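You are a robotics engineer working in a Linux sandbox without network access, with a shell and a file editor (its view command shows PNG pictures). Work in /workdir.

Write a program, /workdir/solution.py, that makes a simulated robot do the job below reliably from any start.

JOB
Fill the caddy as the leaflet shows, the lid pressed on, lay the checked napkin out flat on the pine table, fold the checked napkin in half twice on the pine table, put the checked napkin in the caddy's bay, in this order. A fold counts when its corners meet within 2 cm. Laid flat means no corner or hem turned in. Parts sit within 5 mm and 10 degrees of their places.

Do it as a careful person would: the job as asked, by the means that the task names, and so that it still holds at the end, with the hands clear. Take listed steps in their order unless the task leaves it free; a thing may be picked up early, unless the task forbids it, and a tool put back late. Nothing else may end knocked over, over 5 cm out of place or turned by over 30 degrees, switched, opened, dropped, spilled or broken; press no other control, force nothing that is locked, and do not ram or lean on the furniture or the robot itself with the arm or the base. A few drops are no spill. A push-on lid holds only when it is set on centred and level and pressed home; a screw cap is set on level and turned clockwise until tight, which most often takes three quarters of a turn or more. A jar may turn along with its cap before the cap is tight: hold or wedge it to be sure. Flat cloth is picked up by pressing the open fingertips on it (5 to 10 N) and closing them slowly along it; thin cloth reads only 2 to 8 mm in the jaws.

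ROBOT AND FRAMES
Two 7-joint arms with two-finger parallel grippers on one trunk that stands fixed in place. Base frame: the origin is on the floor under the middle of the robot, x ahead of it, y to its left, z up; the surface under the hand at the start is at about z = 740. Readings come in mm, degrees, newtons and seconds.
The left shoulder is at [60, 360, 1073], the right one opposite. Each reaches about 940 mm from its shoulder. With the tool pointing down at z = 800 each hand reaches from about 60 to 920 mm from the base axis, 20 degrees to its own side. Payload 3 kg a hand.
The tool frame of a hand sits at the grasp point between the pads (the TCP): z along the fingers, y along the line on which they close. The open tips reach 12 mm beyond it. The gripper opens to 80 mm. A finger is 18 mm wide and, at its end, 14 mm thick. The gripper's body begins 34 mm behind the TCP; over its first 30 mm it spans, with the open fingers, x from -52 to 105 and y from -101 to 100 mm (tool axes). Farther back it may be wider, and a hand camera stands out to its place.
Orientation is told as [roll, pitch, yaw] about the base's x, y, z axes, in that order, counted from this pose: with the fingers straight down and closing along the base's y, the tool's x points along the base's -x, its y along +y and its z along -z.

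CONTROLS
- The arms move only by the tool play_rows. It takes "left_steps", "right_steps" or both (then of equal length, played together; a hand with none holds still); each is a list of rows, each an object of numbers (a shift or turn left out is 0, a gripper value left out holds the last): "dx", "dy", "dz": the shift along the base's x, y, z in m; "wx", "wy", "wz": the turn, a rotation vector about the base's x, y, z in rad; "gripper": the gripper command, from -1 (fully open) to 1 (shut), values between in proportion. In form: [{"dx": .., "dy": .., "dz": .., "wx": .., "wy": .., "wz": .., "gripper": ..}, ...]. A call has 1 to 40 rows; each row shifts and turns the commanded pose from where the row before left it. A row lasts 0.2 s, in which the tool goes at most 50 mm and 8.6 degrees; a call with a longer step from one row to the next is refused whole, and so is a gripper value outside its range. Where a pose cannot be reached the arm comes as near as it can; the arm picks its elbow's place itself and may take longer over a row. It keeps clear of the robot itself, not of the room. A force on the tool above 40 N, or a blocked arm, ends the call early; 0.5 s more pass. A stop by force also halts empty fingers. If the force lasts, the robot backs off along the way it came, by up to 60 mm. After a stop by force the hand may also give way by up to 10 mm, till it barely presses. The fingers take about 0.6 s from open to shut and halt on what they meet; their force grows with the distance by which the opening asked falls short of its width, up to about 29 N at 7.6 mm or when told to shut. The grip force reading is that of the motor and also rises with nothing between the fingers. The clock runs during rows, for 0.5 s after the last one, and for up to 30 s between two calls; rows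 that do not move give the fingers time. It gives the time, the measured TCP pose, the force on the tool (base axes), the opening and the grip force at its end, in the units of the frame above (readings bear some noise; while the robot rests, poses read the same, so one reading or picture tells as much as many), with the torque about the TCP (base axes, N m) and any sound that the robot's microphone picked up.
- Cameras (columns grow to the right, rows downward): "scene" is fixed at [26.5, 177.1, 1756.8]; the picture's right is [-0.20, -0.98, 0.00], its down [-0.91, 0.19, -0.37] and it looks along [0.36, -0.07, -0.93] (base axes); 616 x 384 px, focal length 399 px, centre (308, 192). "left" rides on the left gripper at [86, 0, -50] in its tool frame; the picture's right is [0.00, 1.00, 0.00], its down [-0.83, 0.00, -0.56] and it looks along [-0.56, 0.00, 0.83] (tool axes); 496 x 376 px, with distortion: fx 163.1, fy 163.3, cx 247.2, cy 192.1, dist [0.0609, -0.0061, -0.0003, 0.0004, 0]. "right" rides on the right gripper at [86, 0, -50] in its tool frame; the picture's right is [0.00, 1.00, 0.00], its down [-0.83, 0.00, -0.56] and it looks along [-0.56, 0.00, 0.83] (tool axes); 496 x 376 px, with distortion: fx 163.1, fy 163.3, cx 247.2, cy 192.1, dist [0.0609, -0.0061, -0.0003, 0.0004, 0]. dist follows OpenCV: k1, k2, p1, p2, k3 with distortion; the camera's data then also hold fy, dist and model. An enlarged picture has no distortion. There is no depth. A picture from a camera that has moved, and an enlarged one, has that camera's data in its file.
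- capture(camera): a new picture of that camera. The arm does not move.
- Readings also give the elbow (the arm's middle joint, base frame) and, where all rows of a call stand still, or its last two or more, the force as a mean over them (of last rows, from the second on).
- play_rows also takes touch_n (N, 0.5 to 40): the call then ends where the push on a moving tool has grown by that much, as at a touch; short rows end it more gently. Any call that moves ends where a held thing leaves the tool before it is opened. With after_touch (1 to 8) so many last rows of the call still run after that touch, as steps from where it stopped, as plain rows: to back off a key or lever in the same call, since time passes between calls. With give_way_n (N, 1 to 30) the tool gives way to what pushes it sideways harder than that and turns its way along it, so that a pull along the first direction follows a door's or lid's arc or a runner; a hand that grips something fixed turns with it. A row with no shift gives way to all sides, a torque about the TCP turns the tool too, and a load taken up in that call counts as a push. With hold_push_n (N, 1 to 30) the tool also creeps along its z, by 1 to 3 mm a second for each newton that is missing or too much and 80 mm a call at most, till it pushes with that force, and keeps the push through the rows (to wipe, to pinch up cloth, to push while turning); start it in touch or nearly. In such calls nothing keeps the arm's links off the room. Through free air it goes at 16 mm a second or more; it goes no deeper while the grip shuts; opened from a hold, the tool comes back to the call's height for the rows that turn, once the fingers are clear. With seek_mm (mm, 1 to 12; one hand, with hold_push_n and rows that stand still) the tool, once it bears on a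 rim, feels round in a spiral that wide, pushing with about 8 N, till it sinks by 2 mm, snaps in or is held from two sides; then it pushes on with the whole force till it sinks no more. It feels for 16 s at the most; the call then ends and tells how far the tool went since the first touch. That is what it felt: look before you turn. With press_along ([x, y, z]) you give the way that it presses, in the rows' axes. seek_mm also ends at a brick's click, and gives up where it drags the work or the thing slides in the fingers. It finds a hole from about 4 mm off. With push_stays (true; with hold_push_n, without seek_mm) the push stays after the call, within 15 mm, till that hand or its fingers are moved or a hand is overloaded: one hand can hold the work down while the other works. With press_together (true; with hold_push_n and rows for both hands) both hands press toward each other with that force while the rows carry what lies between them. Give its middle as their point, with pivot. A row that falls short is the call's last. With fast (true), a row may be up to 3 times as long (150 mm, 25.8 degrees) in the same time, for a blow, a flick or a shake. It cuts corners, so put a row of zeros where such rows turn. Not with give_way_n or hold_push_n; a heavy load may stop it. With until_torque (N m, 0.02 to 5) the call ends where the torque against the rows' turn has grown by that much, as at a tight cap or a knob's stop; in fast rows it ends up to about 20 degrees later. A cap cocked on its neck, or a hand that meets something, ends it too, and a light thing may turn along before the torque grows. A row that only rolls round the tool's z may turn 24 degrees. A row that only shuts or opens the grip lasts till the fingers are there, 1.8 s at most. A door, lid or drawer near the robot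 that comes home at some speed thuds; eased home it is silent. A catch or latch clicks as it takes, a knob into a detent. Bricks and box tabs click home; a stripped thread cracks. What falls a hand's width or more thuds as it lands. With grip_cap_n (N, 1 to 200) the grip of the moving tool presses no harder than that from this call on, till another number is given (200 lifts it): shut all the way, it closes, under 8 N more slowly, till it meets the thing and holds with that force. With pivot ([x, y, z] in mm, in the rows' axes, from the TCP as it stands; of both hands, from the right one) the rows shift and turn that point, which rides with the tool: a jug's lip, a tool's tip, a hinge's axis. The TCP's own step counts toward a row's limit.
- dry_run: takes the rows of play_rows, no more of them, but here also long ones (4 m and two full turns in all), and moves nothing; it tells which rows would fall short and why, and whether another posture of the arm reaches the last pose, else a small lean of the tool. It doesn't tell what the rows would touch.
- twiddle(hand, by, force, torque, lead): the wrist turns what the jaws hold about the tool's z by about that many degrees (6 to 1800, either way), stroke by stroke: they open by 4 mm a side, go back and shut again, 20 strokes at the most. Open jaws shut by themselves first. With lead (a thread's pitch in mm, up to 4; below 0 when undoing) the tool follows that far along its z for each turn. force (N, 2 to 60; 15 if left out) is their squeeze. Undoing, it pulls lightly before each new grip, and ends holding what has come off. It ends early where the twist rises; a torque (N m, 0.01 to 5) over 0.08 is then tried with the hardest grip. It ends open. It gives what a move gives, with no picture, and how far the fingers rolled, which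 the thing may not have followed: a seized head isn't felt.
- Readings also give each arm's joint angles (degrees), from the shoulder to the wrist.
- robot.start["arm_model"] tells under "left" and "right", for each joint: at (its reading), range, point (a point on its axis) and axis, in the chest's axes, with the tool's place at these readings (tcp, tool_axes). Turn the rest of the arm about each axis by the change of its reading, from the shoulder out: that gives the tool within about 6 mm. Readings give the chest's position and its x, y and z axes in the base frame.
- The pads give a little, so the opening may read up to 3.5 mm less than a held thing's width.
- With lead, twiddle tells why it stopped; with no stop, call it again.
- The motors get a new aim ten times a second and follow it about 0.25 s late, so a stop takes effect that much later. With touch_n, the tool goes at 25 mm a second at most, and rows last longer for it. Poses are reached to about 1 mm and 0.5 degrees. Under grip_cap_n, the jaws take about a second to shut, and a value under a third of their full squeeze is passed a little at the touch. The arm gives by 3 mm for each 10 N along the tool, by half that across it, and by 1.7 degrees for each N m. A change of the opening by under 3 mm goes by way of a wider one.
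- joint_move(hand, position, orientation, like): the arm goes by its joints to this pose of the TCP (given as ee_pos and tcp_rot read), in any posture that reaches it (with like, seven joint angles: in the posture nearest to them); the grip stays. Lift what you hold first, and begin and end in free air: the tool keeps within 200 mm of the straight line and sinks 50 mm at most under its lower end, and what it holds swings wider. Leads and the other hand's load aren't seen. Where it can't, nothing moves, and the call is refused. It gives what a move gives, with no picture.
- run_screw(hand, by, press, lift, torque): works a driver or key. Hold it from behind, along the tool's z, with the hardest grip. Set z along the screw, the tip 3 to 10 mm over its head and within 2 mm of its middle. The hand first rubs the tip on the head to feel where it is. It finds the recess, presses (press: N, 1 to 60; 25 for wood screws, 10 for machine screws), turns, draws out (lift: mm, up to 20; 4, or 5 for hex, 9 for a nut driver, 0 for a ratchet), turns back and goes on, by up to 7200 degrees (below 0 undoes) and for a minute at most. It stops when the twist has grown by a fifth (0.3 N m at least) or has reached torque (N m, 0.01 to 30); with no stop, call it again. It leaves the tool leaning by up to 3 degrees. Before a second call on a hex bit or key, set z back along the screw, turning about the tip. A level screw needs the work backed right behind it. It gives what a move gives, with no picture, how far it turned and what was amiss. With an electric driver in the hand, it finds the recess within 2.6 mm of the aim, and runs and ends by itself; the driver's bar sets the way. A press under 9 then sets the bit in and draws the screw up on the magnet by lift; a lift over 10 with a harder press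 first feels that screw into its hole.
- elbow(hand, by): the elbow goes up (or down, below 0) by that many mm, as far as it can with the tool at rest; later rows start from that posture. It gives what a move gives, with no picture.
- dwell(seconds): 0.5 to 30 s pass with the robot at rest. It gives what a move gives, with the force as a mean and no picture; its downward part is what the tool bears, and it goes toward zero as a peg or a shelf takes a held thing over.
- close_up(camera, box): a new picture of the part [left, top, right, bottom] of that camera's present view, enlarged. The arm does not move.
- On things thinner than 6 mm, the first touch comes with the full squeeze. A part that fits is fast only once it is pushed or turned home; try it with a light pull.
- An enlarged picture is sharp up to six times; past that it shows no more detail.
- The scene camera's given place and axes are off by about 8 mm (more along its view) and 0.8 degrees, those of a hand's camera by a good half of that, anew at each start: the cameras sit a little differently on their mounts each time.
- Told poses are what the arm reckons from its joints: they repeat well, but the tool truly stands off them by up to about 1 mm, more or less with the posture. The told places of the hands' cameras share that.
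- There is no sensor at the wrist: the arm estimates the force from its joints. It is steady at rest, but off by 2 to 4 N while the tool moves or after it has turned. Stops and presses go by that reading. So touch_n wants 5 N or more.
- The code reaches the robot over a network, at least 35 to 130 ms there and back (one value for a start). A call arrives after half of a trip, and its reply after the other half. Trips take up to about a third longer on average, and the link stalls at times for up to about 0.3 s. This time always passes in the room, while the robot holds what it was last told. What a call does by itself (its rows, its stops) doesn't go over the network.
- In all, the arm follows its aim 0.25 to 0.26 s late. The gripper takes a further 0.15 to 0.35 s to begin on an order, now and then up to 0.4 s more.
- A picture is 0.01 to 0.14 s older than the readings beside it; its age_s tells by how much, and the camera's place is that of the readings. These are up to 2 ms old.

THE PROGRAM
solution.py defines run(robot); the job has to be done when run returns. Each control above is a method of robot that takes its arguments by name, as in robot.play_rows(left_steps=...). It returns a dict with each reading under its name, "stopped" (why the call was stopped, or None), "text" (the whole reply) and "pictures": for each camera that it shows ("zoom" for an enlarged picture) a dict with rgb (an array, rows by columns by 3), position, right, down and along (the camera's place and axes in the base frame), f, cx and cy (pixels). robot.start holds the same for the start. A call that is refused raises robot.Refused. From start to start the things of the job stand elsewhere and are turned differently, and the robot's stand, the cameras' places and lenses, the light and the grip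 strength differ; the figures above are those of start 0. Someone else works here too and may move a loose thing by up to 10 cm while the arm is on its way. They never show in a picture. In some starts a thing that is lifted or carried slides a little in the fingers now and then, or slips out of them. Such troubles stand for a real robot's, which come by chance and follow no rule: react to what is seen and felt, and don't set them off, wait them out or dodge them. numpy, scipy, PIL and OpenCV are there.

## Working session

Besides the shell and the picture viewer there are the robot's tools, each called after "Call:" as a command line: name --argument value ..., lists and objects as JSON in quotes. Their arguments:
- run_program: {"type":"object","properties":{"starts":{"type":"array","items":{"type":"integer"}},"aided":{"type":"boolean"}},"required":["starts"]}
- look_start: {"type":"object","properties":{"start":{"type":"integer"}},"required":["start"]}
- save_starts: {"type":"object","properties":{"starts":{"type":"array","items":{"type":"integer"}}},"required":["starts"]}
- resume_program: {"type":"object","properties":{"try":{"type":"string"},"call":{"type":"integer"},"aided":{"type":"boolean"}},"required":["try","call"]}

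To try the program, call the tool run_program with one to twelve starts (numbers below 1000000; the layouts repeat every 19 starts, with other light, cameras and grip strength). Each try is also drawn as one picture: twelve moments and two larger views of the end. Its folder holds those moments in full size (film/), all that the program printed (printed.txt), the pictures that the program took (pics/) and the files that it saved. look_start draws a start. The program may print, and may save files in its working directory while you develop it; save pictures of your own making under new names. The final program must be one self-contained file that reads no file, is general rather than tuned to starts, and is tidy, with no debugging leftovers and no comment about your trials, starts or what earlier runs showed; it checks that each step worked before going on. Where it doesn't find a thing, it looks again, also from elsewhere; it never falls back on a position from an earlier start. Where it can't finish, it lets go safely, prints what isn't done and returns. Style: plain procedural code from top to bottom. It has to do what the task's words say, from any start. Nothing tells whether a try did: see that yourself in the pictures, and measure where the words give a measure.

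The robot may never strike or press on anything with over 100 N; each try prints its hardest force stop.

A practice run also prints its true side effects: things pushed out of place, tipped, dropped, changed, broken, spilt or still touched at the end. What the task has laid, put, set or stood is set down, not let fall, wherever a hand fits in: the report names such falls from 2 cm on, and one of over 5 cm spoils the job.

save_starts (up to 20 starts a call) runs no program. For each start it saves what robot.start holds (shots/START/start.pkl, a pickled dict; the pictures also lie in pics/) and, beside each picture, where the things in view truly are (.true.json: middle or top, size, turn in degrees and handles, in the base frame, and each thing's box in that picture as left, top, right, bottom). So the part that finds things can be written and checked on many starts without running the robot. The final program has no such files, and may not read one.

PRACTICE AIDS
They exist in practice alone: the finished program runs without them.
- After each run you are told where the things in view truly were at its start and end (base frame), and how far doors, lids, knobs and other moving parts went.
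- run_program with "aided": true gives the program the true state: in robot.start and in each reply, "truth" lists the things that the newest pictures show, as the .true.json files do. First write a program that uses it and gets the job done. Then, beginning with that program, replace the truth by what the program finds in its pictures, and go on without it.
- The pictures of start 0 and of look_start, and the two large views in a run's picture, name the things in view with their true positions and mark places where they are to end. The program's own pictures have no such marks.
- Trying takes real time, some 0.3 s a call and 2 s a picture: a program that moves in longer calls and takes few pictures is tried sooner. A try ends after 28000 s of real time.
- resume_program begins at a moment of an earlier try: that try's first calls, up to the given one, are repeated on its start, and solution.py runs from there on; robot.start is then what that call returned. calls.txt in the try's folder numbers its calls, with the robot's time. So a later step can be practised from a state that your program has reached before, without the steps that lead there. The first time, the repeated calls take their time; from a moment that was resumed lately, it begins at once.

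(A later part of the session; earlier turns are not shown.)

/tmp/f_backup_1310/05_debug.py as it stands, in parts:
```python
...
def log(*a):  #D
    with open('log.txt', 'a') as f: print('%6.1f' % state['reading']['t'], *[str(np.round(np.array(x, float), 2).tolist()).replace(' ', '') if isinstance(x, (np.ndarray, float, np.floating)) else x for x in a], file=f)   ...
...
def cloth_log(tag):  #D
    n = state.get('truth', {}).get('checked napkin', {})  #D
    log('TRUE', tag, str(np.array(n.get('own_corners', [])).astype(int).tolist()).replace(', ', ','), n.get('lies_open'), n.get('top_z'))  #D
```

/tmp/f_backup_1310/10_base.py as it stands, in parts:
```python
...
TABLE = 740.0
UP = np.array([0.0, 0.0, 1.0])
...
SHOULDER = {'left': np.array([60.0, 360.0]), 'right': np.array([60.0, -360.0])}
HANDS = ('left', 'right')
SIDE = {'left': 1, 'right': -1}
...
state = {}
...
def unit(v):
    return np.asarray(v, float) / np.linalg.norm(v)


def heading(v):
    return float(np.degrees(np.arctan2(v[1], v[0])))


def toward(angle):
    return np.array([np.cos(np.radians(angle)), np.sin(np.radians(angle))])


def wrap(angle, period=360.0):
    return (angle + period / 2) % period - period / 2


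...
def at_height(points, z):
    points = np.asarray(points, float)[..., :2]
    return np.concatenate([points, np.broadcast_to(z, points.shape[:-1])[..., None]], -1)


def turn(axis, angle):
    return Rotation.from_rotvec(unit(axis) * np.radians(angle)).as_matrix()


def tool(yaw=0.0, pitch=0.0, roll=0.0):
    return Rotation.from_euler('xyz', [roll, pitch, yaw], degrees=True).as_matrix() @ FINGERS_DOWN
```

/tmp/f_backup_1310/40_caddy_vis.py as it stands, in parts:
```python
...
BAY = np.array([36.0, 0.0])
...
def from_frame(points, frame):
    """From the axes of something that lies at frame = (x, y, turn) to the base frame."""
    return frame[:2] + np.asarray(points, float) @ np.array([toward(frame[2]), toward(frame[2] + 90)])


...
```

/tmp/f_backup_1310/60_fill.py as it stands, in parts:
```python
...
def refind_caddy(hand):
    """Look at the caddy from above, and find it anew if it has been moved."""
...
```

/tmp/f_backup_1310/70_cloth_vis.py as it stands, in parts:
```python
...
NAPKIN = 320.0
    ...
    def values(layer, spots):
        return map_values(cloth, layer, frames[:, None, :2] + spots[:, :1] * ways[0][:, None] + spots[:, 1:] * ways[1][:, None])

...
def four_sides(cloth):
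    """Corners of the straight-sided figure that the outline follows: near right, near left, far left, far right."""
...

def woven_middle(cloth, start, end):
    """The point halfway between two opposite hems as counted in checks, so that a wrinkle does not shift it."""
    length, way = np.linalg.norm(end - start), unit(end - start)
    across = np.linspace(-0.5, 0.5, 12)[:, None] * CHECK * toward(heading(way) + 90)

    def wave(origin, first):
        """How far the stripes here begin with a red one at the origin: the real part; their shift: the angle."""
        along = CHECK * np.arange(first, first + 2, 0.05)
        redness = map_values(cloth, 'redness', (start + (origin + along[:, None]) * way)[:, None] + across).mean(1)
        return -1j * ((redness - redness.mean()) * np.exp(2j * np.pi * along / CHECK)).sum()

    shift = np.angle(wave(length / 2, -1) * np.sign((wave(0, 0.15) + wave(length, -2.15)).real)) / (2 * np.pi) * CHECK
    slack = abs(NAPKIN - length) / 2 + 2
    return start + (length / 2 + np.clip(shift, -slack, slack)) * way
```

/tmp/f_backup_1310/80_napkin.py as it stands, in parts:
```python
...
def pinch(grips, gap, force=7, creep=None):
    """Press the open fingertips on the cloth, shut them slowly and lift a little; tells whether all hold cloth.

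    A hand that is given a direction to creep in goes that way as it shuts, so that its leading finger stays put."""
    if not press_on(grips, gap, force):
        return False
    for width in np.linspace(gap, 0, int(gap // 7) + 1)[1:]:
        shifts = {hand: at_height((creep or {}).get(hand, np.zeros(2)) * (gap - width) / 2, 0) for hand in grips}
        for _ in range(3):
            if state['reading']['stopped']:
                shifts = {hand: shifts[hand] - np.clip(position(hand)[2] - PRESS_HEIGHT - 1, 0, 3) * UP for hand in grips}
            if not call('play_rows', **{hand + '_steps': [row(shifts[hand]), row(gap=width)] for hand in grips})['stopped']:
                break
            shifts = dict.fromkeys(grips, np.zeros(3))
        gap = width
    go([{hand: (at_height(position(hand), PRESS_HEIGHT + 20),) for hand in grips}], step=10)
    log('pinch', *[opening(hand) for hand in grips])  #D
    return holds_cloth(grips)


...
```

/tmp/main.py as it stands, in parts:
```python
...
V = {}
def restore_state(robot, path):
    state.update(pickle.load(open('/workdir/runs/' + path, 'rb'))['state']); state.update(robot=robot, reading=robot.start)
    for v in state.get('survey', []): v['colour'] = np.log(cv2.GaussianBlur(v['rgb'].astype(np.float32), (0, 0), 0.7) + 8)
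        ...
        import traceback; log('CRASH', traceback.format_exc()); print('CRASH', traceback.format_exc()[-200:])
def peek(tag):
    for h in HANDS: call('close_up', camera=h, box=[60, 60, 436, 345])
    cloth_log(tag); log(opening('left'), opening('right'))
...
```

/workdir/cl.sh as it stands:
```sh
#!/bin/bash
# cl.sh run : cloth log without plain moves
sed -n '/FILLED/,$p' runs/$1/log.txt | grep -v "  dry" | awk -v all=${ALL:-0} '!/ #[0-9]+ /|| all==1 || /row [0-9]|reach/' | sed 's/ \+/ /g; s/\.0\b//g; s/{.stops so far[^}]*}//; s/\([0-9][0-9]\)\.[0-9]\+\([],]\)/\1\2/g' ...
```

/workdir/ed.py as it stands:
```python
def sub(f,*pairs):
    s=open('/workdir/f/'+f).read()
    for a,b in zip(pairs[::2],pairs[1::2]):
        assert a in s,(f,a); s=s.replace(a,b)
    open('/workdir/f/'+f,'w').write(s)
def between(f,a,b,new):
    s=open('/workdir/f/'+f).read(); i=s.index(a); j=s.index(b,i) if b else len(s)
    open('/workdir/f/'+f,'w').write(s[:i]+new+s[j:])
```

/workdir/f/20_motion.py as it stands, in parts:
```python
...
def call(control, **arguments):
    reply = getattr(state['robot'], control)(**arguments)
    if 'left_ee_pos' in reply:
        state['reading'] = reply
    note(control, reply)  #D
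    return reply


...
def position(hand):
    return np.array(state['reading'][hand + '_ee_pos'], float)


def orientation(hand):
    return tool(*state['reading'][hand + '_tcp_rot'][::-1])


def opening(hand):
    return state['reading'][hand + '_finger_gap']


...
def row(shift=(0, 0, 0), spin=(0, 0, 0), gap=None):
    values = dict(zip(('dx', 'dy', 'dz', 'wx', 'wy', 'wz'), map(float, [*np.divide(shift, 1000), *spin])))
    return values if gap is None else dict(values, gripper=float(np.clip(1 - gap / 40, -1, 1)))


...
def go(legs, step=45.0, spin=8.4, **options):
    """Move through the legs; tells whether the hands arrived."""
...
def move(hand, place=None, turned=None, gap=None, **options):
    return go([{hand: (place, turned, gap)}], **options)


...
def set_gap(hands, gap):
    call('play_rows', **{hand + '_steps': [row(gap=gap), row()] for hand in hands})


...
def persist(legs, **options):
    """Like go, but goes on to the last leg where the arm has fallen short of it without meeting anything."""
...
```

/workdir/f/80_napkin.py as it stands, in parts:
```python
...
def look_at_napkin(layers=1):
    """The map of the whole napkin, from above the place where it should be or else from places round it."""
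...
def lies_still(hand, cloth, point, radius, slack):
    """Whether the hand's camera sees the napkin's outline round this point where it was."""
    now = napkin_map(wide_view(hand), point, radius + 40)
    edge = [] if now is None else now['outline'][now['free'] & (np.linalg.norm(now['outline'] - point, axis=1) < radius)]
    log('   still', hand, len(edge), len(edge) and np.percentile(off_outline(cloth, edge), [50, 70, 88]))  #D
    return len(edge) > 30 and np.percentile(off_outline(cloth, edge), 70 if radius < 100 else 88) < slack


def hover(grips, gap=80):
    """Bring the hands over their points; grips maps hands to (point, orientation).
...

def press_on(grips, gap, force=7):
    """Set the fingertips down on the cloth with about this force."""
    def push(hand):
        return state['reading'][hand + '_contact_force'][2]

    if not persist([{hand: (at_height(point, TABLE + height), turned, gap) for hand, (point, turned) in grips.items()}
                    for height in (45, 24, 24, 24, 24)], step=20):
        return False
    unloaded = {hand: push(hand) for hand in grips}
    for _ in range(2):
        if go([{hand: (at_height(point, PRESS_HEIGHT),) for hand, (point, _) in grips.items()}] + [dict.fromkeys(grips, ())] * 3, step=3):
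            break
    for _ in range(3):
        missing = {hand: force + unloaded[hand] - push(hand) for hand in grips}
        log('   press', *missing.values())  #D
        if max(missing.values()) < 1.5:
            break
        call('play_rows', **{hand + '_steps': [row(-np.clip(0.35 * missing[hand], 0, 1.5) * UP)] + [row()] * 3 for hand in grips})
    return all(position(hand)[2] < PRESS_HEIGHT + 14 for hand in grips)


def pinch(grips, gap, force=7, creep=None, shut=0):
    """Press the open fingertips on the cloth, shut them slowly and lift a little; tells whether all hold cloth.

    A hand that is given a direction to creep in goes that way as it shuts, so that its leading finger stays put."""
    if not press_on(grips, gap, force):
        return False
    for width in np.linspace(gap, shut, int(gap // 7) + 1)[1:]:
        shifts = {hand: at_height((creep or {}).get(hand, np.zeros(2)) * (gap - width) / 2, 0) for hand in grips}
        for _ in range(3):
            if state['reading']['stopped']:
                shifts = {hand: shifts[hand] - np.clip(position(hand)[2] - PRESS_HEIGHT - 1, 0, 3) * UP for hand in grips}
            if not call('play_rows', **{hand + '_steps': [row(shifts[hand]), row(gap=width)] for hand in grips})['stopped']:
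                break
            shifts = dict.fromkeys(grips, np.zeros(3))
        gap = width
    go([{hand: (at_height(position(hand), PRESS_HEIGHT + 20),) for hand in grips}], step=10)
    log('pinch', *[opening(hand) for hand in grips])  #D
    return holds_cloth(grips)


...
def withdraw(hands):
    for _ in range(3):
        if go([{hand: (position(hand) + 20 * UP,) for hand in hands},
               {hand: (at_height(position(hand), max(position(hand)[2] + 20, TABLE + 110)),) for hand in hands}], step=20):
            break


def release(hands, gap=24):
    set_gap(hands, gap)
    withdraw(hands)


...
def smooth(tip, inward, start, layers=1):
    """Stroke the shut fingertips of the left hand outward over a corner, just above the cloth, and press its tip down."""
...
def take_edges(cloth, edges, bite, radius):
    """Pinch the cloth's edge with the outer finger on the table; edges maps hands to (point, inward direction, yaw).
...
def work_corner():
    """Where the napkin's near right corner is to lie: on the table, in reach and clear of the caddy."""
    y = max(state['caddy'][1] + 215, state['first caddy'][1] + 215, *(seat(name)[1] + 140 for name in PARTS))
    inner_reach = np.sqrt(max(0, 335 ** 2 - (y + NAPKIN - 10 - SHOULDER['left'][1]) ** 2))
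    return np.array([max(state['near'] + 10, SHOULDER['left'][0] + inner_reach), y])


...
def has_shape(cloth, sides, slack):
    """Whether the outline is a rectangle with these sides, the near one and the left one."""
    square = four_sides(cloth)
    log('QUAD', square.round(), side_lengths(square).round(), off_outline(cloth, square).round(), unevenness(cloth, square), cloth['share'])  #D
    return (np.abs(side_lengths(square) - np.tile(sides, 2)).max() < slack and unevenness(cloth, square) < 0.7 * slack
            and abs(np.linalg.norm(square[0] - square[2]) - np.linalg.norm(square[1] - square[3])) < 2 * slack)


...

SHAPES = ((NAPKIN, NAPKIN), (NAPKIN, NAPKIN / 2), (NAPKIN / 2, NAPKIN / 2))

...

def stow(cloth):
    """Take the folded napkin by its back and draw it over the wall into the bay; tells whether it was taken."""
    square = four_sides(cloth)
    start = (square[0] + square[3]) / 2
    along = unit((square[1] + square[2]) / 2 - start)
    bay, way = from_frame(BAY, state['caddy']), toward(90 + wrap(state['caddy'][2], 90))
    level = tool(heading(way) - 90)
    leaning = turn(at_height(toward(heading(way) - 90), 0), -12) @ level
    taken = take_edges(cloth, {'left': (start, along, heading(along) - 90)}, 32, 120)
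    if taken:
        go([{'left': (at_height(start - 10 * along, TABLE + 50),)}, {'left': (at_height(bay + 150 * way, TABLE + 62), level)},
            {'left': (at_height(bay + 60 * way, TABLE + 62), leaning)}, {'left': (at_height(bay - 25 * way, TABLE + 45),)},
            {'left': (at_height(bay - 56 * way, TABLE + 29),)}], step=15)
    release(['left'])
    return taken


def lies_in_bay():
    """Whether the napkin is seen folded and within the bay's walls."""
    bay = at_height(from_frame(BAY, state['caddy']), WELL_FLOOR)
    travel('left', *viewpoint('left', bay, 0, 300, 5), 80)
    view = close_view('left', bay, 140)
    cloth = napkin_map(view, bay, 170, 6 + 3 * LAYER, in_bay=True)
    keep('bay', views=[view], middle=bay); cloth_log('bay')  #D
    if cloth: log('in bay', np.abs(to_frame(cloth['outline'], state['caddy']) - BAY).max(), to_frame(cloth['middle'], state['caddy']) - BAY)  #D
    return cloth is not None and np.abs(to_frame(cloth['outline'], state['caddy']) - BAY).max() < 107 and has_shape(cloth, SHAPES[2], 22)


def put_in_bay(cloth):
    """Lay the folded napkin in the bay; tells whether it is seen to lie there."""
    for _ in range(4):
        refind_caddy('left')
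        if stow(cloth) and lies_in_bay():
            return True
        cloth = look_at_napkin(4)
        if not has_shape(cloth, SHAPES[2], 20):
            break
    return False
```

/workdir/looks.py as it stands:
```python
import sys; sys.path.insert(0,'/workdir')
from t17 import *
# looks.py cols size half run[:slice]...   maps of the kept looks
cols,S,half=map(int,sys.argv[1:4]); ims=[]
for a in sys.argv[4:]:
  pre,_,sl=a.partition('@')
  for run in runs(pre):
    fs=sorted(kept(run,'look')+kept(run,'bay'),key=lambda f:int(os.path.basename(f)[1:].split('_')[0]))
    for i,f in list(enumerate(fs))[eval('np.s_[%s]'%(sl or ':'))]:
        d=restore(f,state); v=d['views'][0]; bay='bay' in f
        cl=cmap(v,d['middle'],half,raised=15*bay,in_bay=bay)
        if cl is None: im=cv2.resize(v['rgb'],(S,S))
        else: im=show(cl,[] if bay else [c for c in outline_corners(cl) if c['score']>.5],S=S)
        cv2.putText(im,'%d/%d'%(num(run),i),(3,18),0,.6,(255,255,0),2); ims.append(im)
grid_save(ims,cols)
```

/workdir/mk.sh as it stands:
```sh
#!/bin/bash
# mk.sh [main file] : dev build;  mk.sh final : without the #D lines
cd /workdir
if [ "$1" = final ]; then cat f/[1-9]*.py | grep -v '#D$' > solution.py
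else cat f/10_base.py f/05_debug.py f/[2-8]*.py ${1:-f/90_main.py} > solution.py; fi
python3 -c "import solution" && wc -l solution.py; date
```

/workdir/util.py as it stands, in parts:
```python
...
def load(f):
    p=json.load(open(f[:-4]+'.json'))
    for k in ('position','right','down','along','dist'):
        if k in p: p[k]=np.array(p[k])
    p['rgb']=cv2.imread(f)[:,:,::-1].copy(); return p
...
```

```bash
cd /workdir; python3 - <<'E'
import json,glob,pickle
L={}
for s in range(19):
    th={}
    for f in glob.glob('shots/%d/pics/*.true.json'%s):
        d=json.load(open(f))
        for t in (d if isinstance(d,list) else d['things']): th[t['name']]=t
    c=th['supper caddy']; t=th['pine table']; b=th["caddy's bay"]
    others=[(n,v['centre'][:2]) for n,v in th.items() if n not in ('supper caddy','pine table',"caddy's bay",'chili shaker','salt shaker','pepper shaker','butter pot','butter pot lid','checked napkin')]
    print(s,'near',t['top'][0]-t['size'][1]/2,'yspan',t['top'][1]-610,t['top'][1]+610,'caddy',c['centre'][:2],c['yaw'],'bay',b['top'][:2],others)
    L[s]=th
pickle.dump(L,open('/tmp/layouts.pkl','wb'))
E
```

```text
0 near 255.0 yspan -360.0 860.0 caddy [495.0, -41.0] -90.0 bay [495.0, -5.0] [('shaker board', [320.0, -35.0]), ('caddy leaflet', [846.0, 238.0])]
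1 near 305.0 yspan -460.0 760.0 caddy [545.0, -141.0] -90.0 bay [545.0, -105.0] [('shaker board', [369.0, -111.0]), ('caddy leaflet', [917.0, 127.0])]
2 near 355.0 yspan -410.0 810.0 caddy [595.0, -91.0] -90.0 bay [595.0, -55.0] [('shaker board', [402.0, -122.0])]
3 near 255.0 yspan -460.0 760.0 caddy [495.0, -141.0] -90.0 bay [495.0, -105.0] [('caddy leaflet', [890.0, 123.0]), ('shaker board', [320.0, -144.0])]
4 near 305.0 yspan -410.0 810.0 caddy [544.0, -106.0] -87.0 bay [542.0, -70.0] [('shaker board', [367.0, -87.0])]
5 near 355.0 yspan -410.0 810.0 caddy [586.0, -82.0] -90.0 bay [586.0, -46.0] [('shaker board', [420.0, -85.0])]
6 near 305.0 yspan -460.0 760.0 caddy [548.0, -150.0] -93.0 bay [549.0, -114.0] [('shaker board', [353.0, -150.0]), ('caddy leaflet', [899.0, 111.0])]
7 near 305.0 yspan -360.0 860.0 caddy [545.0, -41.0] -90.0 bay [545.0, -5.0] [('shaker board', [370.0, -35.0]), ('caddy leaflet', [893.0, 189.0])]
8 near 305.0 yspan -410.0 810.0 caddy [545.0, -91.0] -90.0 bay [545.0, -55.0] [('shaker board', [370.0, -85.0]), ('caddy leaflet', [904.0, 130.0])]
9 near 305.0 yspan -510.0 710.0 caddy [547.0, -180.0] -89.0 bay [546.0, -144.0] [('caddy leaflet', [865.0, 54.0]), ('shaker board', [370.0, -185.0])]
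10 near 305.0 yspan -510.0 710.0 caddy [543.0, -201.0] -88.0 bay [542.0, -165.0] [('shaker board', [370.0, -185.0]), ('caddy leaflet', [866.0, 28.0])]
11 near 305.0 yspan -410.0 810.0 caddy [539.0, -142.0] -91.0 bay [540.0, -106.0] [('shaker board', [369.0, -99.0])]
12 near 355.0 yspan -360.0 860.0 caddy [595.0, -41.0] -89.0 bay [595.0, -5.0] [('shaker board', [424.0, -21.0])]
13 near 255.0 yspan -310.0 910.0 caddy [495.0, 9.0] -90.0 bay [495.0, 45.0] [('shaker board', [314.0, -15.0]), ('caddy leaflet', [824.0, 240.0])]
14 near 355.0 yspan -410.0 810.0 caddy [595.0, -91.0] -92.0 bay [596.0, -55.0] [('shaker board', [420.0, -85.0])]
15 near 305.0 yspan -460.0 760.0 caddy [595.0, -71.0] 178.0 bay [631.0, -72.0] [('shaker board', [370.0, -135.0]), ('caddy leaflet', [910.0, 131.0])]
16 near 305.0 yspan -510.0 710.0 caddy [545.0, -191.0] -90.0 bay [545.0, -155.0] [('shaker board', [362.0, -197.0]), ('caddy leaflet', [897.0, 65.0])]
17 near 305.0 yspan -410.0 810.0 caddy [546.0, -88.0] -89.0 bay [545.0, -52.0] [('shaker board', [354.0, -89.0])]
18 near 305.0 yspan -460.0 760.0 caddy [547.0, -158.0] -91.0 bay [548.0, -122.0] [('shaker board', [363.0, -147.0]), ('caddy leaflet', [889.0, 107.0])]
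```

```bash
cd /workdir; cp -r f /tmp/f_backup_1400; cat ed.py; cat x7.py | head -30; grep -n "hold_push" x*.py src/*.py | cut -c1-220 | head
```

```text
def sub(f,*pairs):
    s=open('/workdir/f/'+f).read()
    for a,b in zip(pairs[::2],pairs[1::2]):
        assert a in s,(f,a); s=s.replace(a,b)
    open('/workdir/f/'+f,'w').write(s)
def between(f,a,b,new):
    s=open('/workdir/f/'+f).read(); i=s.index(a); j=s.index(b,i) if b else len(s)
    open('/workdir/f/'+f,'w').write(s[:i]+new+s[j:])
def experiment(robot):
    restore_state(robot, '020_start58/k11_look.pkl')
    log('FILLED', V); state['napkin'] = work_corner() + 160
    travel('right', np.array([321, 58, 860.]), tool(30), 70); move('right', np.array([321, 58, 790.])); set_gap(['right'], 0)
    go([{'right': (np.array([321, 58, 880.]),)}, {'right': (np.array([740, -200, 880.]),)}, {'right': (np.array([740, -200, 791.]),)}]); set_gap(['right'], 70); move('right', np.array([740, -200, 880.]))
    cloth = look_at_napkin(); log('FLAT')
    cloth = fold_twice(cloth)
    log(cloth and put_in_bay(cloth))
src/e1.py:14:    r = call('play_rows', left_steps=[row()] * 3 + [row(g=g) for g in np.linspace(27, 0, 10)] + [row()] * 3, hold_push_n=7); rep('shut'); print(r['text'])
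src/e2.py:4:    r = call('play_rows', **{hand + '_steps': [row()] * 4 + [row(g=g) for g in np.linspace(g0, 0, n + 1)[1:]] + [row()] * 2}, hold_push_n=push); rep('shut', hand); print('real', time.time()-t)
src/lib.py:112:        call('play_rows', **{h + '_steps': rows}, hold_push_n=push); rep('shut', h)
```

```bash
cd /workdir; python3 - <<'E'
from ed import *
between('70_cloth_vis.py','def woven_middle',None,'')
sub('80_napkin.py',
"""        if max(missing.values()) < 1.5:
            break
        call('play_rows', **{hand + '_steps': [row(-np.clip(0.35 * missing[hand], 0, 1.5) * UP)] + [row()] * 3 for hand in grips})""",
"""        if all(-3 < value < 1.5 for value in missing.values()):
            break
        call('play_rows', **{hand + '_steps': [row(-np.clip(0.3 * missing[hand], -1.5, 1.5) * UP)] + [row()] * 3 for hand in grips})""",
"def pinch(grips, gap, force=7, creep=None, shut=0):","def pinch(grips, gap, creep=None):",
"if not press_on(grips, gap, force):","if not press_on(grips, gap):",
"np.linspace(gap, shut, int","np.linspace(gap, 0, int",
"def press_on(grips, gap, force=7):\n    \"\"\"Set the fingertips down on the cloth with about this force.\"\"\"","def press_on(grips, gap):\n    \"\"\"Set the fingertips down on the cloth with about 7 N.\"\"\"",
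"force + unloaded","7 + unloaded")
between('80_napkin.py','SHAPES = (','def stow(','''def lean_in_reach(hand, point, along, most):
    """How far the wrist can lean over this point in this direction; below 0 where it has to stay behind."""
    return next((lean for lean in range(most, -22, -1)
                 if np.linalg.norm(point + 210 * np.sin(np.radians(lean)) * along - SHOULDER[hand]) < 788), -22)


def fold(cloth, layers):
    """Carry the near corners, so many layers thick, over onto the far ones; tells whether they were taken.

    The fingers trail as they land, let go early and then stroke the hem flat."""
    square, (bite, inset) = four_sides(cloth), (22, 11) if layers == 1 else (34, 15)
    edges, ends = {}, {}
    for hand, near, far, beside in (('left', 1, 2, 0), ('right', 0, 3, 1)):
        along, aside = unit(square[far] - square[near]), inset * unit(square[beside] - square[near])
        edges[hand] = (square[near] + aside, along, heading(along) - 90 * SIDE[hand])
        ends[hand] = square[far] + aside - (bite - 2) * along

    def leg(short, height, most_lean):
        poses = {}
        for hand, (_, along, yaw) in edges.items():
            tips = ends[hand] - short * along
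            lean = lean_in_reach(hand, tips, along, most_lean)
            if V.get('lean' + hand) is not None: lean = min(lean, V['lean' + hand])  #D
            turned = turn(at_height(toward(heading(along) + 90), 0), lean) @ tool(yaw)
            poses[hand] = (at_height(tips - 12 * turned[:2, 2], TABLE + height), turned)
        return poses

    if not take_edges(cloth, edges, bite, 50):
        release(HANDS)
        return False
    span = NAPKIN - 2 * bite
    persist([leg(0.9 * span, 64, 0), leg(0.6 * span, 122, 8), leg(0.35 * span, 115, 20), leg(0.1 * span, 68, 20), leg(0, 38, 20)], step=20)
    log('landed', opening('left'), opening('right'))  #D
    set_gap(HANDS, 24)
    go([leg(-25, 28, 8), leg(-bite - 30, 22 + layers, -8)], step=12)
    withdraw(HANDS)
    state['napkin'] = (square.mean(0) + square[2:].mean(0)) / 2
    return True


def slide(cloth, facing, place, swing):
    """Press the left hand's open fingertips on the middle of the folded napkin, slide it to this place and swing it round."""
    start = four_sides(cloth).mean(0)
    grips = {'left': (start, tool(facing))}
    done = hover(grips) and lies_still('left', cloth, start, 200, 14) and press_on(grips, 80)
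    if done:
        height = position('left')[2]
        for _ in range(4):
            if move('left', at_height(place, height), tool(facing + swing), step=8, spin=3):
                break
        state['napkin'] = place
    release(grips, 80)
    return done


def strip_place():
    y = work_corner()[1] - 35
    inner_reach = np.sqrt(max(0, 305 ** 2 - (y + NAPKIN / 2 - 15 - SHOULDER['left'][1]) ** 2))
    return np.array([max(state['near'] + 10, SHOULDER['left'][0] + inner_reach - 10), y]) + (NAPKIN / 2, NAPKIN / 4)


def fold_twice(cloth):
    pass


''')
E
cat > x10.py <<'E'
def experiment(robot):
    restore_state(robot, '036_start58/k13_look.pkl')
    V.update(leanright=0, leanleft=20)
    log('FILLED', V)
    cloth = look_at_napkin(2)
    square = four_sides(cloth)
    smooth(square[3], 155, 50, 2)
    way = heading(square[1] + square[2] - square[0] - square[3])
    log(slide(cloth, way - 90, strip_place(), -way), strip_place())
    cloth = look_at_napkin(2); log('TURNED'); has_shape(cloth, (160, 320), 17)
    fold(cloth, 2)
    cloth = look_at_napkin(4); has_shape(cloth, (160, 160), 17)
    square = four_sides(cloth)
    way = heading(square[2] + square[3] - square[0] - square[1])
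    log(slide(cloth, way - 90, np.array([from_frame(BAY, state['caddy'])[0], work_corner()[1] + 95]), 90 - way))
    cloth = look_at_napkin(4); has_shape(cloth, (160, 160), 17)
    log(stow(cloth), lies_in_bay())
E
rm -f cnt/*; cat rs.py x10.py > /tmp/main.py; ./mk.sh /tmp/main.py
```

```text
1602 solution.py
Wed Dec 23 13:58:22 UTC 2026
```

Call:
resume_program --try "036_start58" --call 88 --aided true

```text
start 58: the program ran to its end; ended at 226 s after 51 calls; force stops 1, the hardest at 47 N; side effects: none; picture: runs/043_start58/film.png
truly, at the start (base frame, mm): supper caddy middle [545.0, -141.0, 755.0], turned -90.0 degrees; chili shaker middle [321.0, 58.0, 772.0], turned 103.0 degrees; salt shaker middle [382.0, -105.0, 784.0], turned 91.0 degrees; pepper shaker middle [314.0, -112.0, 772.0], turned -141.0 degrees; butter pot middle [313.0, -287.0, 766.0], turned 72.0 degrees; butter pot lid middle [403.0, -339.0, 753.0], turned -16.0 degrees; checked napkin middle [534.0, 210.0, 755.0], its own corners [[571.0, 241.0, 741.0], [617.0, 161.0, 756.0], [542.0, 89.0, 741.0], [450.0, 322.0, 741.0]], 33% lying open; pine table top [695.0, 150.0, 740.0], turned 90.0 degrees; caddy's bay top [545.0, -105.0, 746.0], turned 90.0 degrees; shaker board middle [369.0, -111.0, 746.0], turned -92.0 degrees
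truly, at the end (base frame, mm): supper caddy middle [545.0, -132.0, 755.0], turned -91.0 degrees; chili shaker middle [741.0, -199.0, 772.0], turned 103.0 degrees; salt shaker middle [382.0, -105.0, 784.0], turned 91.0 degrees; pepper shaker middle [314.0, -112.0, 772.0], turned -141.0 degrees; butter pot middle [313.0, -287.0, 766.0], turned 72.0 degrees; butter pot lid middle [403.0, -339.0, 753.0], turned -16.0 degrees; checked napkin middle [539.0, 157.0, 745.0], its own corners [[628.0, 308.0, 748.0], [567.0, 15.0, 758.0], [563.0, 15.0, 765.0], [624.0, 305.0, 746.0]], 46% lying open; pine table top [695.0, 150.0, 740.0], turned 90.0 degrees; caddy's bay top [545.0, -96.0, 746.0], turned 89.0 degrees; shaker board middle [369.0, -111.0, 746.0], turned -92.0 degrees; caddy leaflet middle [917.0, 128.0, 873.0], turned -91.0 degrees
```

```bash
cd /workdir; ALL=1 W=200 ./cl.sh 043_start58 | head -70; python3 looks.py 4 300 260 043_start58
```

```text
 146.7 FILLED {'leanright': 0, 'leanleft': 20}
 147.7 #85 L[629,244,1038][-0.3,15,0.2] F[-3.2,-4.1,1.3] g79.6 j39,18,-32 
 147.7 TRUE look [[665,406,748],[680,88,741],[667,90,756],[661,402,747]] 0.49 756
 150.2 #88 L[632,112,820][0.3,0,-25] F[-2.7,-1.4,1.6] g0 j42,35,-19 
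 152.9 #89 L[669,94,758][0.2,0.1,-25] F[-3.7,-2,0.7] g0 j38,48,-16 
 154.1 #90 L[670,94,753][0.3,-0.1,-25] F[-3.5,-2.2,5.7] g0 j38,49,-15 
 155.7 #91 L[669,94,846][0.2,0,-25] F[-2.4,-1.9,-0.3] g0 j41,38,-19 
 157.6 #92 L[594,245,821][0,0,2.5] F[-4.3,-4.1,1.7] g80 j40,27,-26 
 157.6 still left 579 [1,2,5.67]
 159.9 #94 L[593,242,763][0,0,2.3] F[-5.8,-1.6,2.2] g80 j35,34,-20 
 162.1 #95 L[593,244,753][0,0,2.3] F[-7.4,-1.9,9.1] g80 j34,36,-19 
 162.1 press 0.1
 168.9 #96 L[476,120,753][0,-0.1,-90] F[1.9,1.1,7.8] g79.6 j32,27,-1 
 169.9 #97 
 171.6 #98 L[476,120,846][0.1,0,-90] F[-1,-0.3,-0.3] g80 j34,12,-4 
 171.6 True [474,118]
 174.4 #99 L[509,118,1038][0.2,15,0.3] F[-4,-3.2,1] g80 j36,3,-10 
 174.4 TRUE look [[642,51,748],[437,23,741],[424,22,742],[637,54,747]] 0.42 779
 174.4 TURNED
 174.4 QUAD [[411,38],[285,189],[636,211],[643,49]] [197,352,162,233] [3,65,2,1] 64.69 0.43
 178 #102 L[397,110,819][1.8,-0.1,-86] F[-1.5,0,2.7] g80 j43,10,-6 
 179.2 #103 L[304,176,805][2,-0.3,-86] F[0.5,0.2,-0.1] g80 j45,2,-10 
 183 #104 R[410,49,820][-1.9,-0.4,92] F[1.3,1,-0.5] g80 j28,24,19 
 183 still left 0 0
 184.8 #106 L[305,177,805][1.9,-0.1,-86] F[-0.7,0.8,1.6] g24.4 j45,2,-10 R[411,49,820][-1.9,-0.2,92] F[0.3,-0.3,0.5] g24.2 j29,24,18 
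 186.1 #107 L[304,177,850][1.9,-0.1,-86] F[-0.4,-1.1,0.8] g24.4 j44,-10,-10 R[410,49,850][-1.9,-0.2,92] F[1.3,-0.6,-0.9] g24.2 j27,20,21 
 190 #108 R[399,-539,1049][0.3,-0.2,-9.8] F[1.5,4.2,-0.9] g80 j-19,-27,-7 
 192.8 #109 L[537,123,1039][-0.2,15,0.2] F[-2.5,-3.4,1] g80 j35,7,-11 
 192.8 TRUE look [[642,51,748],[437,23,741],[424,22,742],[637,54,747]] 0.42 779
 192.8 QUAD [[410,37],[286,189],[637,211],[643,49]] [196,352,163,234] [3,64,3,3] 63.7 0.43
 196.4 #112 L[494,121,819][0.2,-0.2,-86] F[-1.3,2.4,0.7] g80 j35,18,-5 
 196.4 still left 509 [2.24,3,6.09]
 198.7 #114 L[493,121,764][0.1,0.3,-86] F[1.3,0,2.4] g80 j34,27,-4 
 200.9 #115 L[494,120,753][0,0.1,-86] F[-0.2,-0.2,9.7] g80 j33,29,-3 
 200.9 press -0.3
 207.5 #116 L[544,169,753][0,-0.1,-0.1] F[-5,-4.8,8.7] g79.6 j45,34,-20 
 208.5 #117 
 210.2 #118 L[543,170,846][0,0,-0.1] F[-2.9,-3,-0.7] g80 j53,20,-30 
 210.2 True
 211.8 #119 L[579,168,1038][-0.1,14,0] F[-3.1,-5.2,2] g80 j52,13,-36 
 211.8 not whole [539,165]
 213.1 #121 L[574,165,1039][-0.2,15,-0.1] F[-2.8,-4.4,1] g80 j52,12,-36 
 213.1 not whole [539,165]
 214.3 #123 
 214.3 not whole [539,165]
 215.6 #125 
 215.6 not whole [539,165]
 216.8 #127 
 216.8 not whole [539,165]
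 216.8 QUAD [[452,19],[470,320],[638,310],[604,6]] [301,168,307,152] [3,0,9,14] 13.68 0.48
 219.2 #129 L[527,22,820][2.1,-0.1,-5] F[-2.8,-4.2,3.8] g80 j60,30,-24 
 219.2 still left 281 [1,2.83,4.17]
 220.9 #131 L[529,19,780][1,0.2,-5.5] F[-3.2,-1.9,1.9] g45.6 j57,35,-19 row 5 (left hand): force passed its limit at 47 N (the readings are from after the stop) 
 222.2 #132 L[529,19,782][1,-0.1,-5.4] F[-3.3,-6.1,0.6] g24.2 j57,35,-20 
 223.6 #133 L[529,21,849][1.1,-0.2,-5.5] F[-2.5,-5,0.8] g23.6 j60,26,-24 
 225.5 #134 L[581,-105,968][0.3,20,0.4] F[-5.3,-4.4,1.6] g79.8 j48,46,-17 
 225.5 TRUE bay [[628,308,748],[567,15,758],[563,15,765],[624,305,746]] 0.46 771
 225.5 False False
```

View /workdir/v/a.png

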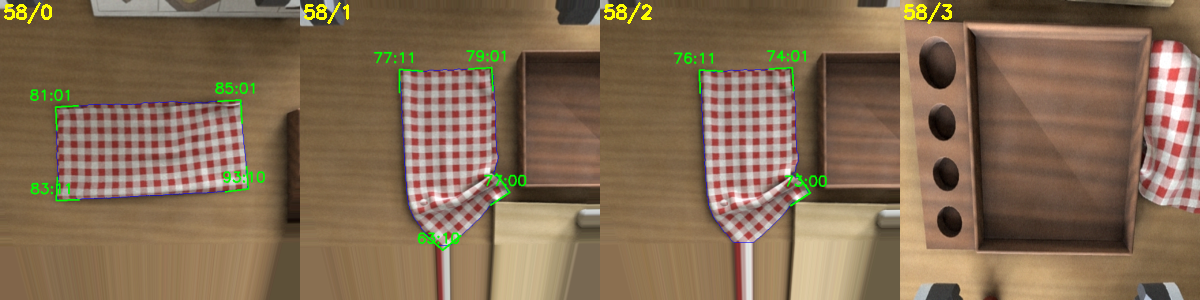

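```bash
cd /workdir; python3 - <<'E'
from PIL import Image
ims=[Image.open('shots/%d/pics/000_scene.png'%s).convert('RGB') for s in (13,0,9,12)]
W=Image.new('RGB',(1232,768))
for k,im in enumerate(ims): W.paste(im,((k%2)*616,(k//2)*384))
W.save('v/a.png')
import json,glob
for s in (13,0,9):
  for f in glob.glob('shots/%d/pics/*.true.json'%s):
    d=json.load(open(f))
    for t in (d if isinstance(d,list) else d['things']):
        if 'leaflet' in t['name']: print(f,t)
E
```

```text
shots/13/pics/000_scene.true.json {'name': 'caddy leaflet', 'centre': [824.0, 240.0, 873.0], 'size': [420.0, 193.0, 265.0], 'yaw': -74.0, 'tilt': 0, 'foot_top_z': [740.0, 1005.0], 'box': [153, 0, 317, 119]}
shots/13/pics/000_right.true.json {'name': 'caddy leaflet', 'centre': [824.0, 240.0, 873.0], 'size': [420.0, 193.0, 265.0], 'yaw': -74.0, 'tilt': 0, 'foot_top_z': [740.0, 1005.0], 'box': [241, 197, 515, 333]}
shots/13/pics/000_left.true.json {'name': 'caddy leaflet', 'centre': [824.0, 240.0, 873.0], 'size': [420.0, 193.0, 265.0], 'yaw': -74.0, 'tilt': 0, 'foot_top_z': [740.0, 1005.0], 'box': [45, 220, 236, 360]}
shots/0/pics/000_scene.true.json {'name': 'caddy leaflet', 'centre': [846.0, 238.0, 873.0], 'size': [420.0, 193.0, 265.0], 'yaw': -90.0, 'tilt': 0, 'foot_top_z': [740.0, 1005.0], 'box': [137, 0, 312, 111]}
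shots/0/pics/000_right.true.json {'name': 'caddy leaflet', 'centre': [846.0, 238.0, 873.0], 'size': [420.0, 193.0, 265.0], 'yaw': -90.0, 'tilt': 0, 'foot_top_z': [740.0, 1005.0], 'box': [245, 206, 491, 374]}
shots/0/pics/000_left.true.json {'name': 'caddy leaflet', 'centre': [846.0, 238.0, 873.0], 'size': [420.0, 193.0, 265.0], 'yaw': -90.0, 'tilt': 0, 'foot_top_z': [740.0, 1005.0], 'box': [77, 223, 254, 361]}
shots/9/pics/000_scene.true.json {'name': 'caddy leaflet', 'centre': [865.0, 54.0, 873.0], 'size': [420.0, 193.0, 265.0], 'yaw': -88.0, 'tilt': 0, 'foot_top_z': [740.0, 1005.0], 'box': [182, 0, 351, 92]}
shots/9/pics/000_right.true.json {'name': 'caddy leaflet', 'centre': [865.0, 54.0, 873.0], 'size': [420.0, 193.0, 265.0], 'yaw': -88.0, 'tilt': 0, 'foot_top_z': [740.0, 1005.0], 'box': [277, 176, 515, 329]}
shots/9/pics/000_left.true.json {'name': 'caddy leaflet', 'centre': [865.0, 54.0, 873.0], 'size': [420.0, 193.0, 265.0], 'yaw': -88.0, 'tilt': 0, 'foot_top_z': [740.0, 1005.0], 'box': [100, 235, 288, 356]}
```

View /workdir/v/a.png

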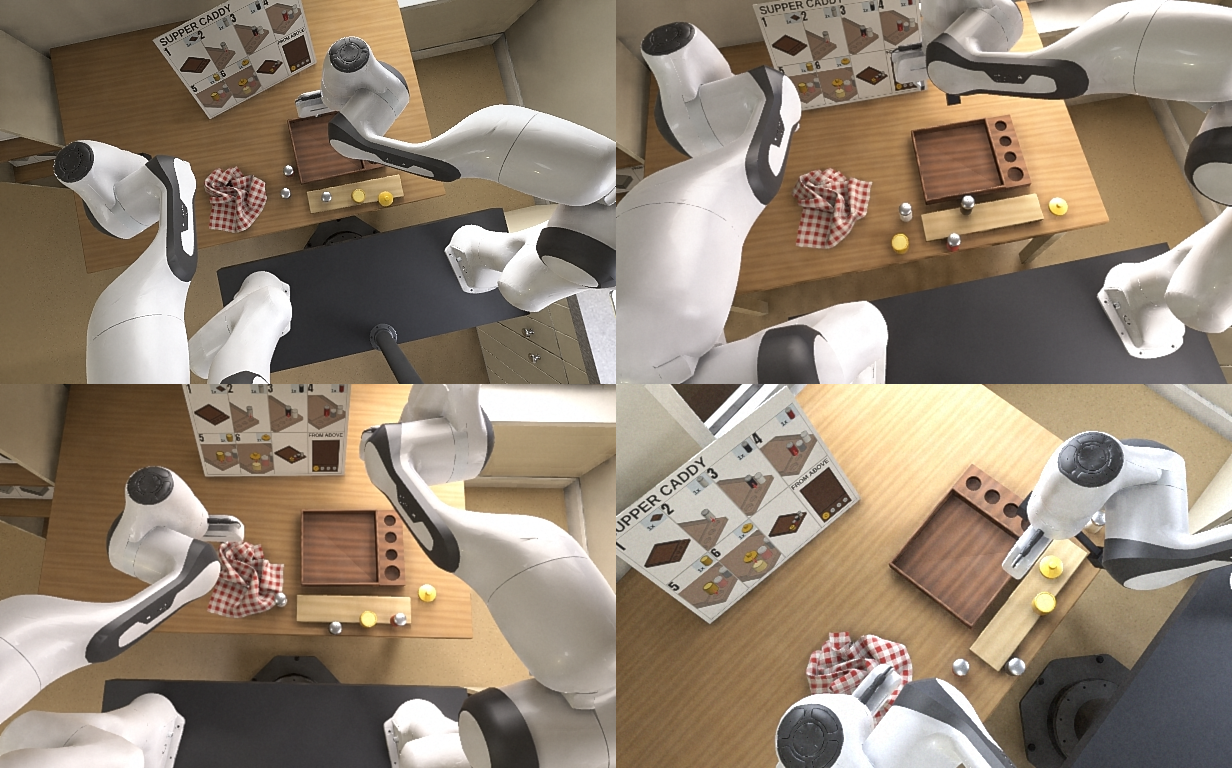

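```bash
cd /workdir; python3 - <<'E'
from ed import *
between('80_napkin.py','def fold(cloth, layers):','def stow(','''def fold(cloth, layers):
    """Carry the near corners, so many layers thick, over onto the far ones; tells whether they were taken.

    The napkin is first drawn nearer, for reach. The fingers trail as they land, let go early and stroke the hem flat."""
    square, (bite, inset), drawn = four_sides(cloth), (22, 11) if layers == 1 else (34, 15), 70
    edges, paths = {}, {}
    for hand, near, far, beside in (('left', 1, 2, 0), ('right', 0, 3, 1)):
        along, aside = unit(square[far] - square[near]), inset * unit(square[beside] - square[near])
        edges[hand] = (square[near] + aside, along, heading(along) - 90 * SIDE[hand])
        paths[hand] = (square[near] + aside + (bite - drawn) * along, square[far] + aside - (bite + drawn) * along)

    def leg(share, height, most_lean=20, beyond=0):
        poses = {}
        for hand, (_, along, yaw) in edges.items():
            tips = paths[hand][0] + share * (paths[hand][1] - paths[hand][0]) + beyond * along
            turned = turn(at_height(toward(heading(along) + 90), 0), lean_in_reach(hand, tips, along, most_lean)) @ tool(yaw)
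            poses[hand] = (at_height(tips - 12 * turned[:2, 2], TABLE + height), turned)
        return poses

    if not take_edges(cloth, edges, bite, 50):
        release(HANDS)
        return False
    persist([leg(0, 28)], step=12)
    peek('drawn')  #D
    persist([leg(0.1, 64), leg(0.4, 122), leg(0.65, 115), leg(0.9, 68), leg(1, 38)], step=20)
    peek('landed')  #D
    set_gap(HANDS, 24)
    go([leg(1, 28, 8, 25), leg(1, 22 + layers, -8, bite + 30)], step=12)
    withdraw(HANDS)
    state['napkin'] = (square.mean(0) + square[2:].mean(0)) / 2 - drawn * along
    return True


def slide_to(cloth, layers, facing, place, goal):
    """Slide the folded napkin under the left hand's open fingertips till its middle is at the place, and the side
    that faces about this way now faces the goal. It is turned first, well clear of the caddy. Gives its map."""
    for _ in range(4):
        square = four_sides(cloth)
        middle = square.mean(0)
        facing += wrap(heading(square[1] + square[2] - square[0] - square[3]) - facing, 90)
        if abs(goal - facing) < 7 and np.linalg.norm(middle - place) < 14:
            break
        grips = {'left': (middle, tool(facing - 90))}
        if hover(grips) and lies_still('left', cloth, middle, 200, 14) and press_on(grips, 80):
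            turning = (max(state['near'] + 180, place[0] - 35), max(middle[1], place[1]))
            legs = [{'left': (at_height(point, position('left')[2]), tool(goal - 90))} for point in (turning, place)]
            go(legs if abs(goal - facing) > 20 else legs[1:], step=8, spin=3)
            facing, state['napkin'] = heading(orientation('left')[:, 1]), position('left')[:2]
        withdraw(grips)
        cloth = look_at_napkin(layers)
    return cloth


def strip_place():
    """Where the middle of the once folded napkin is to lie, with its ends as the near and the far one."""
    y = work_corner()[1]
    inner_reach = np.sqrt(max(0, 303 ** 2 - (y + NAPKIN / 2 - 15 - SHOULDER['left'][1]) ** 2))
    return np.array([max(state['near'] + 10, SHOULDER['left'][0] + inner_reach - 10), y]) + (NAPKIN / 2, NAPKIN / 4)


def fold_twice(cloth):
    """Fold the flat napkin twice, looking at it after each step; gives its map, or None if a fold is not true."""
    for layers, before, after in ((1, SHEET, STRIP), (2, STRIP[::-1], PACKET)):
        for attempt in range(3):
            if layers == 2:
                cloth = slide_to(cloth, layers, 0 if attempt else 90, strip_place(), 0)
            if not has_shape(cloth, before, 17):
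                return None
            if fold(cloth, layers):
                break
            cloth = look_at_napkin(layers)
        else:
            return None
        cloth = look_at_napkin(2 * layers)
        log('FOLDED', layers)  #D
        if not has_shape(cloth, after, 17):
            return None
    return cloth


''')
sub('80_napkin.py','def lean_in_reach','SHEET, STRIP, PACKET = (NAPKIN, NAPKIN), (NAPKIN, NAPKIN / 2), (NAPKIN / 2, NAPKIN / 2)\n\n\ndef lean_in_reach',
"has_shape(cloth, SHAPES[2], 22)","has_shape(cloth, PACKET, 22)")
between('80_napkin.py','def put_in_bay',None,'''def put_in_bay(cloth):
    """Lay the folded napkin in the bay; tells whether it is seen to lie there."""
    for attempt in range(4):
        refind_caddy('left')
        place = np.array([from_frame(BAY, state['caddy'])[0], work_corner()[1] + 95])
        cloth = slide_to(cloth, 4, 90 if attempt else 0, place, 90)
        if not has_shape(cloth, PACKET, 17):
            break
        if stow(cloth):
            return lies_in_bay()
        cloth = look_at_napkin(4)
    return False
''')
open('f/05_debug.py','a').write('''def peek(tag):  #D
    call('close_up', camera='left', box=[60, 60, 436, 345]); cloth_log(tag); log(opening('left'), opening('right'))  #D
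''')
s=open('rs.py').read(); open('rs.py','w').write(s[:s.index('def peek')])
E
cat x7.py > x10.py; cat x10.py | tail -4
rm -f cnt/*; cat rs.py x10.py > /tmp/main.py; ./mk.sh /tmp/main.py
```

```text
    go([{'right': (np.array([321, 58, 880.]),)}, {'right': (np.array([740, -200, 880.]),)}, {'right': (np.array([740, -200, 791.]),)}]); set_gap(['right'], 70); move('right', np.array([740, -200, 880.]))
    cloth = look_at_napkin(); log('FLAT')
    cloth = fold_twice(cloth)
    log(cloth and put_in_bay(cloth))
1598 solution.py
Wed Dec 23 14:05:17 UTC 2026Traceback (most recent call last):
  File "<stdin>", line 101, in <module>
ValueError: substring not found
```

Call:
resume_program --try "020_start58" --call 56 --aided true

```text
start 58: the program crashed; ended at 87 s after 0 calls; force stops 0; side effects: none; picture: runs/044_start58/film.png
truly, at the start (base frame, mm): supper caddy middle [545.0, -141.0, 755.0], turned -90.0 degrees; chili shaker middle [321.0, 58.0, 772.0], turned 103.0 degrees; salt shaker middle [382.0, -105.0, 784.0], turned 91.0 degrees; pepper shaker middle [314.0, -112.0, 772.0], turned -141.0 degrees; butter pot middle [313.0, -287.0, 766.0], turned 72.0 degrees; butter pot lid middle [403.0, -339.0, 753.0], turned -16.0 degrees; checked napkin middle [534.0, 210.0, 755.0], its own corners [[571.0, 241.0, 741.0], [617.0, 161.0, 756.0], [542.0, 89.0, 741.0], [450.0, 322.0, 741.0]], 33% lying open; pine table top [695.0, 150.0, 740.0], turned 90.0 degrees; caddy's bay top [545.0, -105.0, 746.0], turned 90.0 degrees; shaker board middle [369.0, -111.0, 746.0], turned -92.0 degrees
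truly, at the end (base frame, mm): supper caddy middle [545.0, -141.0, 755.0], turned -90.0 degrees; chili shaker middle [321.0, 58.0, 772.0], turned 103.0 degrees; salt shaker middle [382.0, -105.0, 784.0], turned 91.0 degrees; pepper shaker middle [314.0, -112.0, 772.0], turned -141.0 degrees; butter pot middle [313.0, -287.0, 766.0], turned 72.0 degrees; butter pot lid middle [403.0, -339.0, 753.0], turned -16.0 degrees; checked napkin middle [515.0, 239.0, 741.0], its own corners [[666.0, 405.0, 749.0], [676.0, 86.0, 741.0], [367.0, 72.0, 743.0], [357.0, 388.0, 755.0]], 95% lying open; pine table top [695.0, 150.0, 740.0], turned 90.0 degrees; caddy's bay top [545.0, -105.0, 746.0], turned 90.0 degrees; caddy leaflet middle [917.0, 128.0, 873.0], turned -91.0 degrees
Traceback (most recent call last):
KeyError: 'run'
```

```bash
cd /workdir; cat rs.py; grep -n "^def \|^SHEET" f/80_napkin.py | tail -14; tail -3 f/05_debug.py
```

```text
253:def spread(far):
278:def hang_out(point):
289:def has_shape(cloth, sides, slack):
297:def true_corners(cloth):
303:def lay_flat():
341:SHEET, STRIP, PACKET = (NAPKIN, NAPKIN), (NAPKIN, NAPKIN / 2), (NAPKIN / 2, NAPKIN / 2)
344:def lean_in_reach(hand, point, along, most):
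350:def fold(cloth, layers):
383:def slide_to(cloth, layers, facing, place, goal):
403:def strip_place():
410:def fold_twice(cloth):
430:def stow(cloth):
447:def lies_in_bay():
458:def put_in_bay(cloth):
    log('TRUE', tag, str(np.array(n.get('own_corners', [])).astype(int).tolist()).replace(', ', ','), n.get('lies_open'), n.get('top_z'))  #D
def peek(tag):  #D
    call('close_up', camera='left', box=[60, 60, 436, 345]); cloth_log(tag); log(opening('left'), opening('right'))  #D
```

```bash
cd /workdir; cat > rs.py <<'E'
import pickle, os
V = {}
def restore_state(robot, path):
    state.update(pickle.load(open('/workdir/runs/' + path, 'rb'))['state']); state.update(robot=robot, reading=robot.start)
    for v in state.get('survey', []): v['colour'] = np.log(cv2.GaussianBlur(v['rgb'].astype(np.float32), (0, 0), 0.7) + 8)
def variant():
    for k in range(100):
        try: os.close(os.open('/workdir/cnt/%d' % k, os.O_CREAT | os.O_EXCL)); return k
        except FileExistsError: pass
def run(robot):
    try: experiment(robot)
    except Exception:
        import traceback; log('CRASH', traceback.format_exc()); print('CRASH', traceback.format_exc()[-200:])
E
rm -f cnt/*; cat rs.py x10.py > /tmp/main.py; ./mk.sh /tmp/main.py; grep -n "V\.\|V\[" f/*.py
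```

```text
1611 solution.py
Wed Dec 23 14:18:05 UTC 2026
```

Call:
resume_program --try "020_start58" --call 56 --aided true

```text
start 58: the program ran to its end; ended at 236 s after 82 calls; force stops 11, the hardest at 41 N; side effects: none; picture: runs/045_start58/film.png
truly, at the start (base frame, mm): supper caddy middle [545.0, -141.0, 755.0], turned -90.0 degrees; chili shaker middle [321.0, 58.0, 772.0], turned 103.0 degrees; salt shaker middle [382.0, -105.0, 784.0], turned 91.0 degrees; pepper shaker middle [314.0, -112.0, 772.0], turned -141.0 degrees; butter pot middle [313.0, -287.0, 766.0], turned 72.0 degrees; butter pot lid middle [403.0, -339.0, 753.0], turned -16.0 degrees; checked napkin middle [534.0, 210.0, 755.0], its own corners [[571.0, 241.0, 741.0], [617.0, 161.0, 756.0], [542.0, 89.0, 741.0], [450.0, 322.0, 741.0]], 33% lying open; pine table top [695.0, 150.0, 740.0], turned 90.0 degrees; caddy's bay top [545.0, -105.0, 746.0], turned 90.0 degrees; shaker board middle [369.0, -111.0, 746.0], turned -92.0 degrees
truly, at the end (base frame, mm): supper caddy middle [545.0, -141.0, 755.0], turned -90.0 degrees; chili shaker middle [741.0, -201.0, 772.0], turned 103.0 degrees; salt shaker middle [382.0, -105.0, 784.0], turned 91.0 degrees; pepper shaker middle [314.0, -112.0, 772.0], turned -141.0 degrees; butter pot middle [313.0, -287.0, 766.0], turned 72.0 degrees; butter pot lid middle [403.0, -339.0, 753.0], turned -16.0 degrees; checked napkin middle [502.0, 158.0, 744.0], its own corners [[568.0, 69.0, 748.0], [579.0, 90.0, 758.0], [583.0, 90.0, 742.0], [577.0, 88.0, 741.0]], 26% lying open; pine table top [695.0, 150.0, 740.0], turned 90.0 degrees; caddy's bay top [545.0, -105.0, 746.0], turned 90.0 degrees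; shaker board middle [369.0, -111.0, 746.0], turned -92.0 degrees; caddy leaflet middle [917.0, 128.0, 873.0], turned -91.0 degrees
```

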